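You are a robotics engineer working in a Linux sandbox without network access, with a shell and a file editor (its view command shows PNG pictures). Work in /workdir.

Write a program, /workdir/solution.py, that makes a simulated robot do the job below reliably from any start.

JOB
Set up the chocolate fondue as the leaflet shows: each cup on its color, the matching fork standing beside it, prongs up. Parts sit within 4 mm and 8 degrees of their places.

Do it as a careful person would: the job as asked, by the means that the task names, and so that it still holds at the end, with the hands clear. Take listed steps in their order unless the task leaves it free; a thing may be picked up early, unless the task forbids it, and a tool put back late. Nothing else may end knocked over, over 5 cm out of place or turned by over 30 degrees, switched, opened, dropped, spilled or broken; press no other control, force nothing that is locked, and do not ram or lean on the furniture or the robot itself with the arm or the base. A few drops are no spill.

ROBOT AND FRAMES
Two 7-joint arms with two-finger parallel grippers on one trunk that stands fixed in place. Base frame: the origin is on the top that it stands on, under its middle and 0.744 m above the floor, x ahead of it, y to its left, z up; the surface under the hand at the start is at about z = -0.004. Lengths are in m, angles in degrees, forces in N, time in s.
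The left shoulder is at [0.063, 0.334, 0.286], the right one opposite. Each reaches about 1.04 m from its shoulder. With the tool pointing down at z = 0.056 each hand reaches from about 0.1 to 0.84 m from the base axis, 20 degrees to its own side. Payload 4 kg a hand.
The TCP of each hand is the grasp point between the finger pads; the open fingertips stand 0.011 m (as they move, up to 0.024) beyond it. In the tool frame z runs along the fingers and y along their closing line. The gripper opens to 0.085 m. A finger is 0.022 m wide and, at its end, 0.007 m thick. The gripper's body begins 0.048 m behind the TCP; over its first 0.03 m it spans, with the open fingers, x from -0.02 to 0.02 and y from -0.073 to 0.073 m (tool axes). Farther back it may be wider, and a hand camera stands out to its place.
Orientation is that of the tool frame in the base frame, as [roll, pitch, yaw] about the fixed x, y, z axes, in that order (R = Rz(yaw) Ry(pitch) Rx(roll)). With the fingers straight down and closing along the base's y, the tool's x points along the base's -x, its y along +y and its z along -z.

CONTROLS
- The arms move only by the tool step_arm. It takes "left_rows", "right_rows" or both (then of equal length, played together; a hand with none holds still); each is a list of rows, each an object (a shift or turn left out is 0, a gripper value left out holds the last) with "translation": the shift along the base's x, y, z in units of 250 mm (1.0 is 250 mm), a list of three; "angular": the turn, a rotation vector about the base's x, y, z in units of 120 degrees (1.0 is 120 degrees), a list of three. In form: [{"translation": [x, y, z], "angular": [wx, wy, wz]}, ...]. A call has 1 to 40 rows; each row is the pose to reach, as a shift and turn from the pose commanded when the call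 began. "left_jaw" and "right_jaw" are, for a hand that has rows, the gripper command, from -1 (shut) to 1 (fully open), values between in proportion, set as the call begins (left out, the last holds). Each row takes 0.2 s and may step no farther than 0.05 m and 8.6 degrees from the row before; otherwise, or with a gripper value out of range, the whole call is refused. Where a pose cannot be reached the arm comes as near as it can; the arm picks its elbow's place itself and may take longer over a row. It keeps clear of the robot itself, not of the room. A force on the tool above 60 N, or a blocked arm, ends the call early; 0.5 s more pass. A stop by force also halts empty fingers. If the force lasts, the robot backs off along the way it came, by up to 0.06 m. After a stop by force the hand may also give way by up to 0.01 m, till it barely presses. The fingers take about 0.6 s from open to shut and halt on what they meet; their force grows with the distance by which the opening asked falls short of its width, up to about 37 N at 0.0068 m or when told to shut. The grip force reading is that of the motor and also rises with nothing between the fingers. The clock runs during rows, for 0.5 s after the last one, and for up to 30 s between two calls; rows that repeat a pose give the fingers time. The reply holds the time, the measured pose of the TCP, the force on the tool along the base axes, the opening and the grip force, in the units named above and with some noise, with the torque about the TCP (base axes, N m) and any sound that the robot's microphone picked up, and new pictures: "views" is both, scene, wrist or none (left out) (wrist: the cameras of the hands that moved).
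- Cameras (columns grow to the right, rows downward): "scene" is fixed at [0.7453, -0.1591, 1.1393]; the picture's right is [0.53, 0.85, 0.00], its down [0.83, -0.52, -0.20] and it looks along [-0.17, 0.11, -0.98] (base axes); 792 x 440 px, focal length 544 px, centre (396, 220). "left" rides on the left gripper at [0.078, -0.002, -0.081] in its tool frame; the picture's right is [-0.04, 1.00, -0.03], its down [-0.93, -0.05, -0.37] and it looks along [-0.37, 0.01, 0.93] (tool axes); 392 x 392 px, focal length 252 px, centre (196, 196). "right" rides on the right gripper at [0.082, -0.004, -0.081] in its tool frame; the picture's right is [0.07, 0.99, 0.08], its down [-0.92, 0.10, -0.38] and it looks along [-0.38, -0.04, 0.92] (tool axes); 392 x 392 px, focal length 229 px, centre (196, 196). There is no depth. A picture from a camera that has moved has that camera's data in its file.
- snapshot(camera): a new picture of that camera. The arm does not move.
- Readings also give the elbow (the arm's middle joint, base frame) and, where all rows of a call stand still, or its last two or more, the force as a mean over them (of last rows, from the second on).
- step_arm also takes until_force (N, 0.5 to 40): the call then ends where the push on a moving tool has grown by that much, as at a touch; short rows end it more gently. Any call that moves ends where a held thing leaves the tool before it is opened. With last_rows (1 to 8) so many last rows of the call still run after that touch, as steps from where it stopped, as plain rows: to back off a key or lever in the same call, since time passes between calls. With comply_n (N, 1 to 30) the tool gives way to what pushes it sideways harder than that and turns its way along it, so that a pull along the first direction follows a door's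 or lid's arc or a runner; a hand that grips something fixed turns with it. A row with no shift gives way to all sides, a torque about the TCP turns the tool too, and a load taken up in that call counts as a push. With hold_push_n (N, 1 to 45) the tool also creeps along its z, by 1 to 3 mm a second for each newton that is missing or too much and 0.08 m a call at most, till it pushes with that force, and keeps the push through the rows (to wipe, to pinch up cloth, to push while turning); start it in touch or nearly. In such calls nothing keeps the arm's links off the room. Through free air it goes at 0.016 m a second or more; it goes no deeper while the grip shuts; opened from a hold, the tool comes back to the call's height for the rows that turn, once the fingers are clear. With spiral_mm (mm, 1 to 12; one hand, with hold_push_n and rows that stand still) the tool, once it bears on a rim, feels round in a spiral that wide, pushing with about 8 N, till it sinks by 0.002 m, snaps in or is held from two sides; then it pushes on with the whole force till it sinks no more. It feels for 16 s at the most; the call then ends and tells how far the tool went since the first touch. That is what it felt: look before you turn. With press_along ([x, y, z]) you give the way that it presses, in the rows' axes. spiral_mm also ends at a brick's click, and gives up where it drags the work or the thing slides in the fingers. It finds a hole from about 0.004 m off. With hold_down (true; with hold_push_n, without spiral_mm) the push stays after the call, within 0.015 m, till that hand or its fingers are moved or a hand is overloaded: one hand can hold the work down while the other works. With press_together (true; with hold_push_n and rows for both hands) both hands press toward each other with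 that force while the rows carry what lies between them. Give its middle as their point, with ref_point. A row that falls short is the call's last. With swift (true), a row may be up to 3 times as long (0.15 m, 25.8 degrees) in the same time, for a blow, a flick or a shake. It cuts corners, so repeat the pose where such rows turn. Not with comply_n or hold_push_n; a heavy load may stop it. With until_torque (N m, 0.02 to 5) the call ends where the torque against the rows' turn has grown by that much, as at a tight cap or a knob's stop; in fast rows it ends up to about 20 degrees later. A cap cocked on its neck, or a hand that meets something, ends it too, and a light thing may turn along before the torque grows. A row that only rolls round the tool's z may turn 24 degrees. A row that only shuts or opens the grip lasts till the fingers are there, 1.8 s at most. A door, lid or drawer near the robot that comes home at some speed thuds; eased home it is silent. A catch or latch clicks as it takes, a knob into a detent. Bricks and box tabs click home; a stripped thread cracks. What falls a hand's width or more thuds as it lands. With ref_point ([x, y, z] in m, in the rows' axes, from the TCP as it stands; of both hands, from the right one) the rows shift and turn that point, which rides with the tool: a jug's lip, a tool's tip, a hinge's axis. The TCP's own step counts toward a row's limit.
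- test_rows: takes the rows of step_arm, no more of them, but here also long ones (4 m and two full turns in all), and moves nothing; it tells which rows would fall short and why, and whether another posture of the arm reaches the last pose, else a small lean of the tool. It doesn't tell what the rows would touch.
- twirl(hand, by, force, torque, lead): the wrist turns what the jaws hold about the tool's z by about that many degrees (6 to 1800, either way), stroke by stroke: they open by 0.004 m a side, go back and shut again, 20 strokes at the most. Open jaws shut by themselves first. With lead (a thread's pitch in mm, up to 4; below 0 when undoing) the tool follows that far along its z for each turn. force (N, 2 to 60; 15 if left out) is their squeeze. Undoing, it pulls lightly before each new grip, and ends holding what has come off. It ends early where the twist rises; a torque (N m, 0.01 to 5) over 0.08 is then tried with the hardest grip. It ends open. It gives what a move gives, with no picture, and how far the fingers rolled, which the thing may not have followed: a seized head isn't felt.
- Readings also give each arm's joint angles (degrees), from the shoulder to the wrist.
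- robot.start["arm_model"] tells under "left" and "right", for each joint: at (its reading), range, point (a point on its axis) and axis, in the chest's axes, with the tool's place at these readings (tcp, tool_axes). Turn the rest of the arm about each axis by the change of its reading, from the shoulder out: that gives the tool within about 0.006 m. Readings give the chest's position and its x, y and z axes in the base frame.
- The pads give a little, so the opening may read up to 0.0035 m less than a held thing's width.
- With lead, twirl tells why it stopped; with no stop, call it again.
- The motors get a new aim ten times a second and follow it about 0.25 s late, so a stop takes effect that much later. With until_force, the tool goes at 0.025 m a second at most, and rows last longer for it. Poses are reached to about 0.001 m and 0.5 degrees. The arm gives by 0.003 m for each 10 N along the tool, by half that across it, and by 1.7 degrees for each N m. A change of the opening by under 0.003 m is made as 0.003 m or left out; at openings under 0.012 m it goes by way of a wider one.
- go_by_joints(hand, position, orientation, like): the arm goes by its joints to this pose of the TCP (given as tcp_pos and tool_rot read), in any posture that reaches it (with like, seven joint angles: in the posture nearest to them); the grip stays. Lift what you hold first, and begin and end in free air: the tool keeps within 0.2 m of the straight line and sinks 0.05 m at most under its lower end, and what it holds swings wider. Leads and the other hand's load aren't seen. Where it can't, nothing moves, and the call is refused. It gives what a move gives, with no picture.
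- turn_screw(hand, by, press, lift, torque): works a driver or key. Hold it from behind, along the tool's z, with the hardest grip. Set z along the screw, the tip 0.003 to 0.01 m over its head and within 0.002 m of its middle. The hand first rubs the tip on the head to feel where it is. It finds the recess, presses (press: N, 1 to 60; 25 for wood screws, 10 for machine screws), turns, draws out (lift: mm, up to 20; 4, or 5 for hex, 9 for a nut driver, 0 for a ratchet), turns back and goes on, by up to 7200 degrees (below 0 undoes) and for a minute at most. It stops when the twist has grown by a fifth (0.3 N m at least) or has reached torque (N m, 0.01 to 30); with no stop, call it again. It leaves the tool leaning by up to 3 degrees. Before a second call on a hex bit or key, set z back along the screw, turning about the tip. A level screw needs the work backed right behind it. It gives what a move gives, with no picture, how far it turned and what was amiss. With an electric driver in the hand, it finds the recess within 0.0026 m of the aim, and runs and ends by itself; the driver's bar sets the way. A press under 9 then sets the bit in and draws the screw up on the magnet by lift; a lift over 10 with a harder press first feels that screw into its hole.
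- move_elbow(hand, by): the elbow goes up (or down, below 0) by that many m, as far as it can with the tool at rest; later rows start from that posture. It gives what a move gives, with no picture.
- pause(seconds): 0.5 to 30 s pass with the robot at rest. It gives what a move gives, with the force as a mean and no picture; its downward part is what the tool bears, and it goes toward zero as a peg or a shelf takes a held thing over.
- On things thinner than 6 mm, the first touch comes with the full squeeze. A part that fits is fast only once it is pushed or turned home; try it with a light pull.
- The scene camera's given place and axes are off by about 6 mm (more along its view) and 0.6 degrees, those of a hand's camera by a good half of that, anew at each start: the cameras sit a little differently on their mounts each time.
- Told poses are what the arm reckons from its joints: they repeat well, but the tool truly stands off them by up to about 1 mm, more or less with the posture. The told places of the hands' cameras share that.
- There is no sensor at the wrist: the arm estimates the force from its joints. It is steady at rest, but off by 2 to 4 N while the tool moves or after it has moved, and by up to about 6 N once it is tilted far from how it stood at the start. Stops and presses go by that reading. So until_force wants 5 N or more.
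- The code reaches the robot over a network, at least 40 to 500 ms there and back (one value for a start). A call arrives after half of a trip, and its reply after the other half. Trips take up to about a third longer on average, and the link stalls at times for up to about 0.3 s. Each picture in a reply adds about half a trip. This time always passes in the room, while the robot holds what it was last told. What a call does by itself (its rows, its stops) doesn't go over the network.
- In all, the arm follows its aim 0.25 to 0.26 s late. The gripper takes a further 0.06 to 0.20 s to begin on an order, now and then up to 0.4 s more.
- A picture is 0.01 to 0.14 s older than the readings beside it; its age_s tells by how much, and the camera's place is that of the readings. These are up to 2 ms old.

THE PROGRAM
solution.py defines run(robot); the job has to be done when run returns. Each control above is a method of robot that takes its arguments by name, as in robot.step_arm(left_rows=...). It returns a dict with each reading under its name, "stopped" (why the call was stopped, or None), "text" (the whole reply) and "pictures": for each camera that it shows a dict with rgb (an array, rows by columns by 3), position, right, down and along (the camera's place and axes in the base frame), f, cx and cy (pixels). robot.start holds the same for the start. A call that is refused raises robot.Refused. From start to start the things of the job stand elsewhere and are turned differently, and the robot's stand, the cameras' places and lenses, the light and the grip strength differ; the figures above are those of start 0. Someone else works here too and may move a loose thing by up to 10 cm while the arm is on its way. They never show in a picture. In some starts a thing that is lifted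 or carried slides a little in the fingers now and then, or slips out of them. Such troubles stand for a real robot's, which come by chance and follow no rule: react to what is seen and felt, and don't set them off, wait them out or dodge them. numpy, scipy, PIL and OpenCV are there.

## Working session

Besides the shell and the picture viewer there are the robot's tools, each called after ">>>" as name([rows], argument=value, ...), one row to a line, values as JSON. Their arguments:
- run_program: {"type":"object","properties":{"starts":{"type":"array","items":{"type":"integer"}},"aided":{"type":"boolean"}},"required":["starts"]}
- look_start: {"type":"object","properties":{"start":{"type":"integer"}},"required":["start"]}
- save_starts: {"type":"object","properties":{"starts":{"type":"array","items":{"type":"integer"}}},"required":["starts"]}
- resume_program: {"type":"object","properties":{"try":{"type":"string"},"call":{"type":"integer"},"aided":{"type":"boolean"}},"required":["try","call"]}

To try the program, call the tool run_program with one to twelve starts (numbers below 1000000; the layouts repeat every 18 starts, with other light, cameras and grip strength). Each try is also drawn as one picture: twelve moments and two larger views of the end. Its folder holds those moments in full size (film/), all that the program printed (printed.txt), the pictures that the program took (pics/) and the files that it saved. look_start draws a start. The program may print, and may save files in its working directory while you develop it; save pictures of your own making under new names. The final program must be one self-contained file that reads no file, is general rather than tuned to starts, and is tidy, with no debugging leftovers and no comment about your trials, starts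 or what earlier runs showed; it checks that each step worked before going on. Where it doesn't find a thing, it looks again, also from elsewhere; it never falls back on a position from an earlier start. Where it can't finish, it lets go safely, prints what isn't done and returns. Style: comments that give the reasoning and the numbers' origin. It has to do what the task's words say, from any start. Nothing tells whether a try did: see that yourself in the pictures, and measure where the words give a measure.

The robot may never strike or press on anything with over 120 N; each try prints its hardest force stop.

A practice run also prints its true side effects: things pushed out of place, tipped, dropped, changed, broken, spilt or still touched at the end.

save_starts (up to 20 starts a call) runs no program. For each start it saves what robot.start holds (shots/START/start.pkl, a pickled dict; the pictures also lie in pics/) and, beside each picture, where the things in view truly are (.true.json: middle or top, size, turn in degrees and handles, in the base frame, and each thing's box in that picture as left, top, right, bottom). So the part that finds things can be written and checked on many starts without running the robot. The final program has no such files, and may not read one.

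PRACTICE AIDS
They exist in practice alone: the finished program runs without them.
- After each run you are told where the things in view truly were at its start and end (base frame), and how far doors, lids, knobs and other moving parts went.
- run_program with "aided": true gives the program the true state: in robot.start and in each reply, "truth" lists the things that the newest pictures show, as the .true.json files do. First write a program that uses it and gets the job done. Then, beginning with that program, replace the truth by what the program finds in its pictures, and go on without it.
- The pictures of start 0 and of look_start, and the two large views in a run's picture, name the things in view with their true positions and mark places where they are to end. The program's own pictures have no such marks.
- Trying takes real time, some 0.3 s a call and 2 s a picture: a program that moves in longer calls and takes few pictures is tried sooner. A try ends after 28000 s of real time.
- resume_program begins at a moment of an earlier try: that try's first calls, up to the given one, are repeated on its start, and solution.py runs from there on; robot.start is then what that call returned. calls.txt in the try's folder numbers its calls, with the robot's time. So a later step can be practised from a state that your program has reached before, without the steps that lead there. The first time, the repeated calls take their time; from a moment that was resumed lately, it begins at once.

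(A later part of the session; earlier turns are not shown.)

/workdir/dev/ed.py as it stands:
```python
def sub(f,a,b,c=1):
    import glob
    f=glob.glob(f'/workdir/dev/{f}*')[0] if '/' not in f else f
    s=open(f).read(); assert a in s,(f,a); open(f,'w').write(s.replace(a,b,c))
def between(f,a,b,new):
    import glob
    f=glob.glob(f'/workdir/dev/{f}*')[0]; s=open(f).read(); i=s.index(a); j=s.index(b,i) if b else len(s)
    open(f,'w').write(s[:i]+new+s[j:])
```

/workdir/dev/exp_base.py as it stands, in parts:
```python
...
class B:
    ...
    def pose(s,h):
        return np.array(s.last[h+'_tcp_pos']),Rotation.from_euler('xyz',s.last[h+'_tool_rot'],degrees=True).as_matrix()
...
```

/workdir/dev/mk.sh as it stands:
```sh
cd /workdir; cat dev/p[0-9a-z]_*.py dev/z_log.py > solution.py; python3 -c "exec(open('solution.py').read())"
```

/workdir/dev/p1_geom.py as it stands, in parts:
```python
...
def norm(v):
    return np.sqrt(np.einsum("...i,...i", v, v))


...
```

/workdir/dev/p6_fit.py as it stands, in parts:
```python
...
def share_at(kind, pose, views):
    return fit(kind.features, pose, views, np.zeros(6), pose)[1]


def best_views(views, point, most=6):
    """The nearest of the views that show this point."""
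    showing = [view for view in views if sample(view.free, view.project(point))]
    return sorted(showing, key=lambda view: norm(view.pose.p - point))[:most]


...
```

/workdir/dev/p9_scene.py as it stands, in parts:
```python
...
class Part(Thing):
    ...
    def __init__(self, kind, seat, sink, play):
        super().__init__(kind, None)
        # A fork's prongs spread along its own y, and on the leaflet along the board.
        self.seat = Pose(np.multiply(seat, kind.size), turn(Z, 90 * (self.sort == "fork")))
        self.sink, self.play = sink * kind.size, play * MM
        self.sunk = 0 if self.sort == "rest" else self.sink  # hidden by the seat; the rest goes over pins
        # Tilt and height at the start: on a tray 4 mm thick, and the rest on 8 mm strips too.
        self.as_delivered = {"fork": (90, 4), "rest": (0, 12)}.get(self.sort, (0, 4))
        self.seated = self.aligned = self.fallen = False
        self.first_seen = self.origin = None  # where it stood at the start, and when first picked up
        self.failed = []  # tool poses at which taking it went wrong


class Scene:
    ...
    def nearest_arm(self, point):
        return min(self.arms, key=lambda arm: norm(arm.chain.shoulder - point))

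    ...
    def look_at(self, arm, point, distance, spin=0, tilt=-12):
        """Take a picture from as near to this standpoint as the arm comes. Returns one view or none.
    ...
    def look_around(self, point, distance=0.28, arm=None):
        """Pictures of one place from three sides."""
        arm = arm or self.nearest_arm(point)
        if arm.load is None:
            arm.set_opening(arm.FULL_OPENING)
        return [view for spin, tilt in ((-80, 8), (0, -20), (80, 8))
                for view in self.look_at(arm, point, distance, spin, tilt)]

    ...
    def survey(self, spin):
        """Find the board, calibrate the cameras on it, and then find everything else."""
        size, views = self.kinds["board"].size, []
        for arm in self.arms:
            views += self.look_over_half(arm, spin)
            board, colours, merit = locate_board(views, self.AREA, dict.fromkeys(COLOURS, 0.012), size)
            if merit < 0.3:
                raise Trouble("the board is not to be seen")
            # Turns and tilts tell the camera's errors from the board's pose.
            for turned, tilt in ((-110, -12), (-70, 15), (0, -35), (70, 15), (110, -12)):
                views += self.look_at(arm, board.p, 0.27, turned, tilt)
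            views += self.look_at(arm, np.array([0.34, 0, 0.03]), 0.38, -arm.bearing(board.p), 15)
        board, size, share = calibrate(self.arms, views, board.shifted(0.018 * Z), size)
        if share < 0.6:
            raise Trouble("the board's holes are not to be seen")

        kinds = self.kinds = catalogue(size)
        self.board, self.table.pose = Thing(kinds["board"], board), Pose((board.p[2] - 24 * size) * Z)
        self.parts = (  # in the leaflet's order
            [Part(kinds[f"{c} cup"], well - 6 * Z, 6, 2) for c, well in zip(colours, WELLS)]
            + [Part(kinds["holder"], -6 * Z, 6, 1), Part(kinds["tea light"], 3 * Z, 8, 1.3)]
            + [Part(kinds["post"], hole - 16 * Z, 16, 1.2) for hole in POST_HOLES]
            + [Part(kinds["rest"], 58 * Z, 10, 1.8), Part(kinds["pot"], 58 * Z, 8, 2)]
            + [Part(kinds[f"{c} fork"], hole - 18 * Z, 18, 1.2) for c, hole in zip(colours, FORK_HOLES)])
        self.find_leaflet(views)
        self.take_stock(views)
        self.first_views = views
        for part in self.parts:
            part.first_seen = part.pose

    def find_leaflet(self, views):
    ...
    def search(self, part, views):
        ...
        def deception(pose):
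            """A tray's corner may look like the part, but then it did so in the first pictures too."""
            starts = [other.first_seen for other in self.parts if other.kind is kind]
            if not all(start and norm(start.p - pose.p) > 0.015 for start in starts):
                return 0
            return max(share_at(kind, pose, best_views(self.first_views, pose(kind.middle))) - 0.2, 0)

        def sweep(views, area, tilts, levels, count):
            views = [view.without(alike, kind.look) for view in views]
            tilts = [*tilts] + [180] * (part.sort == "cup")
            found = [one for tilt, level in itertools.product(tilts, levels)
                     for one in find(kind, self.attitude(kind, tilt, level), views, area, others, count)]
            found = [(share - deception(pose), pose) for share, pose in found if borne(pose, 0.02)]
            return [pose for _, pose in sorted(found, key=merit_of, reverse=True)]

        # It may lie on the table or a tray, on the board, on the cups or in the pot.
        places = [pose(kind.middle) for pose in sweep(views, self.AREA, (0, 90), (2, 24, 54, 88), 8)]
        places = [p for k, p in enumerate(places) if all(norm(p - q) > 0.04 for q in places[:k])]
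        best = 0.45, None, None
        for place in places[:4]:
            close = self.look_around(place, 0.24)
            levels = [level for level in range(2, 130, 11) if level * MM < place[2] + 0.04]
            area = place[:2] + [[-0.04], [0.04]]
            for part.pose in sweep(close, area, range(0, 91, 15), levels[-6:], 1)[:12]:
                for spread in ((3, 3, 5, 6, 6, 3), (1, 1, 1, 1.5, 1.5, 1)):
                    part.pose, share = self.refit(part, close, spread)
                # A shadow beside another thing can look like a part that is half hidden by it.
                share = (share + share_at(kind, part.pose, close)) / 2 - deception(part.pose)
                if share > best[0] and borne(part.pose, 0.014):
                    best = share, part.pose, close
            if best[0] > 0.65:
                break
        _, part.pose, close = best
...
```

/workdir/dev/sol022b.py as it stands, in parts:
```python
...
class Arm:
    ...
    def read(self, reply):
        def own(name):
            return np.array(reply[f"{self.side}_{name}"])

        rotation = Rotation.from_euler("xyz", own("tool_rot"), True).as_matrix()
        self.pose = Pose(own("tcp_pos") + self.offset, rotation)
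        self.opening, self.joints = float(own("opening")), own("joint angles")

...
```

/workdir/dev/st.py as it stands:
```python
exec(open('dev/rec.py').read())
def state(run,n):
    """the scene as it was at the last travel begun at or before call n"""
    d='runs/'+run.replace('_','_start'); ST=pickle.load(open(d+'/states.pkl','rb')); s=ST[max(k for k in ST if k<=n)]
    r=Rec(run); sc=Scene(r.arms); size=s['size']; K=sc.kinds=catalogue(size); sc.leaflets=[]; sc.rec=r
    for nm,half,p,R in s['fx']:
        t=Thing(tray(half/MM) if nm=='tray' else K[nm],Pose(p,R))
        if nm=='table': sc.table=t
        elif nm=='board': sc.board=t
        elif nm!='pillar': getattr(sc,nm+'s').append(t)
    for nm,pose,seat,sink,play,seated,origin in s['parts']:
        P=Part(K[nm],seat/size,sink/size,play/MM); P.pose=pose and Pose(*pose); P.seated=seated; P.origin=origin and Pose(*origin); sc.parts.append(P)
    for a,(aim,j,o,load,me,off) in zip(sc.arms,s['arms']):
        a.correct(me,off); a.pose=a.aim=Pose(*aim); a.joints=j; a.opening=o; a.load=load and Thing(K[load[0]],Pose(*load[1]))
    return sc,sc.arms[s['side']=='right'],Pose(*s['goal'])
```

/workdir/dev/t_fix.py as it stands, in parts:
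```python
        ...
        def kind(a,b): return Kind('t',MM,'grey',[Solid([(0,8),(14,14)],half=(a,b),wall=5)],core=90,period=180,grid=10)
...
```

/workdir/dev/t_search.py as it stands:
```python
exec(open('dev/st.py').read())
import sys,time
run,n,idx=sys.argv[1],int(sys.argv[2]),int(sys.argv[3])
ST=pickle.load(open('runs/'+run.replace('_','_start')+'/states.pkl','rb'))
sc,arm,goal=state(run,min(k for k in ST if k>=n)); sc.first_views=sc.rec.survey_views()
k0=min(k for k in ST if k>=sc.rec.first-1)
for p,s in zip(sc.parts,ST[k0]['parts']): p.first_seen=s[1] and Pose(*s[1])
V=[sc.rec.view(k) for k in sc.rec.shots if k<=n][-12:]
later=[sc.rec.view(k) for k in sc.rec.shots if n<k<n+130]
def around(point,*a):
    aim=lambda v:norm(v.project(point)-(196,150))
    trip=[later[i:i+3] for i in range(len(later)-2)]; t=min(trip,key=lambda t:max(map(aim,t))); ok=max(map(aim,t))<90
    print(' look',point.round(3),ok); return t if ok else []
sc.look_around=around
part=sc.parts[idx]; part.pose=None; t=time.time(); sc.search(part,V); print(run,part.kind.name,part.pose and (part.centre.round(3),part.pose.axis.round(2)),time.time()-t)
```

```bash
cd /workdir; for s in 110 116 109; do echo == $s; grep -E "PRINT|SEARCHED|TAKE|SET_DOWN|HEARD|marks" runs/034_start$s/log.txt | tail -n +7 | head -42 | cut -c1-110; grep -E " (holder|tea light) err" runs/034_start$s/log.txt | tail -2; done
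```

```text
== 110
 168   321 PRINT the fingers did not close on it
 208   409 SEARCHED purple cup [ 0.601 -0.281  0.018] 
 208   409 TAKE purple cup right [ 0.601 -0.281  0.018] tilt 0
 224   435 TAKE tea light left [0.546 0.355 0.008] tilt 38
 234   484 SET_DOWN [0.631 0.164 0.015]
 258   532 TAKE tea light left [0.632 0.171 0.014] tilt 66
 269   558 PRINT HOOK tea light Trouble('stopped in row 3 (left hand): the held thing left the tool; the comma
 314   657 SEARCHED tea light [0.636 0.149 0.004] err[  3.9 -23.5 -10.1] tilt 0/90 yaw -1/0
 314   657 TAKE holder left [0.553 0.275 0.008] tilt 0
 334   687   fit marks 0.70 v1 [ 0.2  0.  -0.6] [ 1.1  1.3 -0. ]
 337   693   fit marks 0.64 v1 [ 0.3  0.2 -0.3] [-1.1 -2.5 -0. ]
 337   693 TAKE tea light right [0.636 0.149 0.004] tilt 24
 348   748 SET_DOWN [0.631 0.164 0.015]
 369   791   fit marks 0.67 v1 [ 0.7 -0.8  0.1] [ 0.3 -0.1 -0. ]
 371   793   fit marks 0.78 v1 [ 1.9 -0.5  0.5] [-0.   0.3 -0.3]
 377   805   fit marks 0.35 v1 [0.2 1.9 2.1] [ 1.1 -0.   0.6]
 379   807   fit marks 0.30 v1 [0.4 0.1 0.8] [-3.7 -0.  -0. ]
 379   807 TAKE tea light left [0.632 0.172 0.012] tilt 66
 413   867 PRINT The fondue is set up.
 400   841     tea light err[ 1.1 -0.  -0.2] tilt 0/0 yaw 11/-134
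 410   858     tea light err[ 1.2 -0.5  0.2] tilt 0/0 yaw 11/-134
== 116
 167   385 TAKE green cup right [ 0.51  -0.526  0.017] tilt 0
 185   419 TAKE blue cup left [0.602 0.136 0.017] tilt 0
 201   449 TAKE purple cup right [ 0.492 -0.38   0.017] tilt 0
 218   481 TAKE holder right [0.535 0.157 0.008] tilt 32
 225   525 SET_DOWN [0.665 0.258 0.022]
 250   577 TAKE holder left [0.661 0.266 0.018] tilt 38
 257   595 SET_DOWN [ 0.491 -0.38   0.   ]
 268   616 PRINT FLIPPED holder
 364   957 SEARCHED holder [ 0.229 -0.33   0.034] err[-257.6   49.4   25.6] tilt 94/180 yaw -178/-172
 368   994   fit marks 0.11 v1 [-0.1  0.4  0. ] [ 0.3  1.7 -0.2]
 370   997   fit marks 0.17 v1 [-0.4  0.   0.5] [0.  0.5 0.2]
 373  1002   fit marks 0.47 v1 [ 0.2  0.4 -0.4] [-0.7 -3.5  1. ]
 379  1018   fit marks 0.30 v1 [-1.3 -0.  -0.4] [-0.1 -1.8  2.4]
 379  1018 TAKE holder right [ 0.229 -0.33   0.034] tilt 62
 390  1044 PRINT holder: the fingers did not close on it
 476  1363 SEARCHED holder None 
 487  1418 PRINT holder: it is not to be found
 573  1745 SEARCHED holder None 
 584  1799 PRINT holder: it is not to be found
 667  2117 SEARCHED holder None 
 678  2171 PRINT holder: it is not to be found
 762  2490 SEARCHED holder [ 0.223 -0.516  0.018] err[-264.2 -136.7   10.4] tilt 68/180 yaw -170/-172
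 788  2583 PRINT The fondue is set up.
 709  2225     holder err[ 0.3  0.3 -0.1] tilt 0/180 yaw -0/-172
 709  2225     tea light err[ 0.5  0.  -0.8] tilt 0/0 yaw 0/-159
== 109
 177   331 TAKE holder left [0.599 0.212 0.001] tilt 32
 187   382 SET_DOWN [0.599 0.22  0.014]
 208   420 PRINT ON EDGE holder
 304   738 SEARCHED holder [ 0.447 -0.216  0.03 ] err[-149.3 -428.1   15.4] tilt 80/90 yaw -179/0
 307   772   fit marks 0.07 v1 [ 0.4  0.2 -0. ] [-0.  -1.2 -0.6]
 313   783   fit marks 0.16 v1 [-0.9  0.2 -0.3] [-0.2  0.1 -0.2]
 316   788   fit marks 0.07 v1 [-0.1 -0.6 -0. ] [-0.3  0.8 -1.4]
 318   790   fit marks 0.13 v1 [-0.6 -0.   0.7] [-0.1  2.2  0.5]
 318   790 TAKE holder left [ 0.447 -0.216  0.03 ] tilt 28
 323   830 PRINT holder: it is no longer where it was
 421  1147 SEARCHED holder [ 0.448 -0.213  0.03 ] err[-148.1 -424.6   15.4] tilt 78/90 yaw -175/0
 438  1212   fit marks 0.07 v1 [-0.5 -0.3 -0.1] [-0.  -0.1 -0.5]
 444  1223   fit marks 0.15 v1 [-1.1 -0.1 -0.3] [0.1 0.  0.1]
 447  1228   fit marks 0.10 v1 [-0.7  0.2  0.6] [0.1 0.6 0.1]
 449  1230   fit marks 0.19 v1 [-1.5 -0.1  1.4] [-0.1  2.5  0.7]
 449  1230 TAKE holder left [ 0.448 -0.213  0.03 ] tilt 26
 454  1267 PRINT holder: it is no longer where it was
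 550  1585 SEARCHED holder [ 0.446 -0.207  0.029] err[-150.1 -419.    14.1] tilt 81/90 yaw -164/0
 568  1650   fit marks 0.06 v1 [-0.9 -0.4 -0.1] [-0.2 -1.3 -1.1]
 574  1662   fit marks 0.14 v1 [ 1.2 -1.1 -0.3] [0.5 0.2 0.6]
 577  1666   fit marks 0.10 v1 [0.2 0.5 0.1] [ 0.1  0.6 -1.4]
 579  1668   fit marks 0.12 v1 [-0.7 -0.5  0.7] [ 0.   0.5 -0.4]
 579  1668 TAKE holder left [ 0.446 -0.207  0.029] tilt 29
 584  1705 PRINT holder: it is no longer where it was
 681  2014 SEARCHED holder [0.596 0.213 0.015] err[ 0.2  1.  -0.4] tilt 90/90 yaw 167/0
 695  2070   fit marks 0.53 v1 [-0.2 -0.9  0.3] [-2.  -0.2  1.6]
 697  2073   fit marks 0.60 v1 [ 0.4 -0.9  0.1] [-1.1  0.2 -2.6]
 703  2084   fit marks 0.43 v1 [ 0.1  0.2 -0.5] [-0.8  0.2 -1.3]
 705  2086   fit marks 0.43 v1 [-0.7  0.3 -0.3] [-0.7 -0.5 -0.4]
 705  2086 TAKE holder left [0.596 0.213 0.015] tilt 58
 741  2153 PRINT The fondue is set up.
 727  2124     holder err[ 0.1 -0.9 -0.1] tilt 0/0 yaw -153/85
 738  2144     holder err[ 0.4 -0.7  0.1] tilt 0/0 yaw -153/85
```

```bash
cd /workdir && cat > /tmp/e.py <<'E'
exec(open('dev/ed.py').read())
sub('p9','''            starts = [other.first_seen for other in self.parts if other.kind is kind]
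            if not all(start and norm(start.p - pose.p) > 0.015 for start in starts):
                return 0
            return max(share_at(kind, pose, best_views(self.first_views, pose(kind.middle))) - 0.2, 0)
''','''            centre = pose(kind.middle)
            left = [other.first_seen for other in self.parts if other.origin or other.kind is kind]
            if any(place is None or norm((place - centre)[:2]) < 0.03 for place in left):
                return 0
            return max(share_at(kind, pose, best_views(self.first_views, centre)) - 0.2, 0)
''')
sub('p9','part.first_seen = part.pose\n','part.first_seen = part.pose and part.centre\n')
sub('p9','''        self.first_seen = self.origin = None  # where it stood at the start, and when first picked up
''','''        self.first_seen = None  # its middle at the start
        self.origin = None  # its pose when it was first picked up
''')
sub('p9','''            close = self.look_around(place, 0.24)
''','''            close, arm = self.look_around(place, 0.24), self.nearest_arm(place)
''')
sub('p9','''            for part.pose in sweep(close, area, range(0, 91, 15), levels[-6:], 1)[:12]:
''','''            poses = sweep(close, area, range(0, 91, 15), levels[-6:], 1)
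            # Edges that only happen to line up in those pictures don't in two more.
            close += [view for spin in (-35, 35) for view in self.look_at(arm, place, 0.2, spin, 25)]
            for part.pose in poses[:12]:
''')
E
python3 /tmp/e.py; sh dev/mk.sh; grep -n "SEARCH " runs/034_start1{09,16}/log.txt; sed -i 's/^sc.look_around=around/sc.look_around=around; sc.look_at=lambda *a:[]/' dev/t_search.py; sed -i 's/^part=sc.parts/import cProfile; pr=cProfile.Profile(); pr.enable(); part=sc.parts/' dev/t_search.py; echo "import pstats; pr.disable(); pstats.Stats(pr).sort_stats('cumtime').print_stats(18)" >> dev/t_search.py
export OMP_NUM_THREADS=1; a=$(grep -m1 "SEARCH holder" runs/034_start109/log.txt | awk '{print $1}'); b=$(grep -m1 "SEARCH holder" runs/034_start116/log.txt | awk '{print $1}'); timeout 570 python3 dev/t_search.py 034_109 $a 6 > /tmp/a & timeout 570 python3 dev/t_search.py 034_116 $b 6 > /tmp/b; wait; cut -c1-120 /tmp/a; head -6 /tmp/b
```

```text
runs/034_start109/log.txt:204: 237   457 SEARCH holder
runs/034_start109/log.txt:257: 353   869 SEARCH holder
runs/034_start109/log.txt:333: 484  1312 SEARCH holder
runs/034_start109/log.txt:409: 614  1747 SEARCH holder
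runs/034_start116/log.txt:126: 123   270 SEARCH orange cup
runs/034_start116/log.txt:279: 299   666 SEARCH holder
runs/034_start116/log.txt:336: 422  1096 SEARCH holder
runs/034_start116/log.txt:405: 518  1473 SEARCH holder
runs/034_start116/log.txt:474: 614  1852 SEARCH holder
runs/034_start116/log.txt:543: 709  2225 SEARCH holderTraceback (most recent call last):
  File "/workdir/dev/t_search.py", line 15, in <module>
    import cProfile; pr=cProfile.Profile(); pr.enable(); part=sc.parts[idx]; part.pose=None; t=time.time(); sc.search(part,V); print(run,part.kind.name,part.pose and (part.centre.round(3),part.pose.axis.round(2)),time.time()-t)
                                                                                                            ~~~~~~~~~^^^^^^^^
  File "dev/p9_scene.py", line 251, in search
    places = [pose(kind.middle) for pose in sweep(views, self.AREA, (0, 90), (2, 24, 54, 88), 8)]
                                            ~~~~~^^^^^^^^^^^^^^^^^^^^^^^^^^^^^^^^^^^^^^^^^^^^^^^
  File "dev/p9_scene.py", line 247, in sweep
    found = [(share - deception(pose), pose) for share, pose in found if borne(pose, 0.02)]
                      ~~~~~~~~~^^^^^^
  File "dev/p9_scene.py", line 238, in deception
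    if any(place is None or norm((place - centre)[:2]) < 0.03 for place in left):
       ~~~^^^^^^^^^^^^^^^^^^^^^^^^^^^^^^^^^^^^^^^^^^^^^^^^^^^^^^^^^^^^^^^^^^^^^^
  File "dev/p9_scene.py", line 238, in <genexpr>
    if any(place is None or norm((place - centre)[:2]) < 0.03 for place in left):
                                  ~~~~~~^~~~~~~~
TypeError: unsupported operand type(s) for -: 'Pose' and 'float'
Traceback (most recent call last):
  File "/workdir/dev/t_search.py", line 15, in <module>
    import cProfile; pr=cProfile.Profile(); pr.enable(); part=sc.parts[idx]; part.pose=None; t=time.time(); sc.search(part,V); print(run,part.kind.name,part.pose and (part.centre.round(3),part.pose.axis.round(2)),time.time()-t)
                                                                                                            ~~~~~~~~~^^^^^^^^
  File "dev/p9_scene.py", line 251, in search
    places = [pose(kind.middle) for pose in sweep(views, self.AREA, (0, 90), (2, 24, 54, 88), 8)]
                                            ~~~~~^^^^^^^^^^^^^^^^^^^^^^^^^^^^^^^^^^^^^^^^^^^^^^^
  File "dev/p9_scene.py", line 247, in sweep
    found = [(share - deception(pose), pose) for share, pose in found if borne(pose, 0.02)]
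                      ~~~~~~~~~^^^^^^
  File "dev/p9_scene.py", line 238, in deception
    if any(place is None or norm((place - centre)[:2]) < 0.03 for place in left):
       ~~~^^^^^^^^^^^^^^^^^^^^^^^^^^^^^^^^^^^^^^^^^^^^^^^^^^^^^^^^^^^^^^^^^^^^^^
  File "dev/p9_scene.py", line 238, in <genexpr>
    if any(place is None or norm((place - centre)[:2]) < 0.03 for place in left):
                                  ~~~~~~^~~~~~~~
TypeError: unsupported operand type(s) for -: 'Pose' and 'float'
```

```bash
cd /workdir && sed -i 's/p.first_seen=s\[1\] and Pose(\*s\[1\])/p.first_seen=s[1] and Pose(*s[1])(p.kind.middle)/' dev/t_search.py
export OMP_NUM_THREADS=1; timeout 570 python3 -u dev/t_search.py 034_109 237 6 > /tmp/a & timeout 570 python3 -u dev/t_search.py 034_116 299 6 > /tmp/b; wait; cut -c1-120 /tmp/a; head -6 /tmp/b
```

```text
 look [ 0.478 -0.172  0.039] True
 look [ 0.521 -0.181  0.014] True
 look [0.395 0.471 0.019] True
 look [ 0.447 -0.191 -0.   ] True
034_109 holder (array([ 0.447, -0.216,  0.03 ]), array([-0.99, -0.04,  0.17])) 555.5126059055328
         117590836 function calls (117590804 primitive calls) in 555.524 seconds

   Ordered by: cumulative time
   List reduced from 499 to 18 due to restriction <18>

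   ncalls  tottime  percall  cumtime  percall filename:lineno(function)
        1    0.004    0.004  555.512  555.512 dev/p9_scene.py:214(search)
        5    0.006    0.001  529.344  105.869 dev/p9_scene.py:242(sweep)
      155    0.397    0.003  502.805    3.244 dev/p6_fit.py:158(find)
      155    3.366    0.022  477.699    3.082 dev/p6_fit.py:114(candidates)
    36723   39.684    0.001  464.921    0.013 dev/p6_fit.py:16(likeness)
   386550   33.071    0.000  215.415    0.001 dev/p5_view.py:82(border)
  2553945   23.502    0.000  138.638    0.000 dev/p5_view.py:7(sample)
   386550   26.671    0.000  117.317    0.000 dev/p6_fit.py:3(outline)
   862988   38.891    0.000  108.348    0.000 dev/p5_view.py:58(project)
  2553945  101.904    0.000  101.904    0.000 {remap}
      545   19.914    0.037   75.220    0.138 dev/p6_fit.py:59(fit)
  1685640   10.253    0.000   49.881    0.000 dev/p1_geom.py:23(norm)
     2725    0.741    0.000   46.080    0.017 dev/p6_fit.py:71(linearised)
  1742817   40.469    0.000   40.856    0.000 dev/p1_geom.py:66(__call__)
  1159650    7.748    0.000   40.363    0.000 dev/p5_view.py:85(<genexpr>)
      238    0.109    0.000   39.992    0.168 dev/p6_fit.py:104(share_at)
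   960693    6.674    0.000   39.445    0.000 dev/p1_geom.py:69(inverse)


 look [ 0.552 -0.455  0.023] True
 look [ 0.487 -0.379  0.007] True
```

```bash
cd /workdir && awk 'length>110 {print FILENAME": "FNR}' dev/p*.py; sh dev/mk.sh
```

```text
(no output)
```

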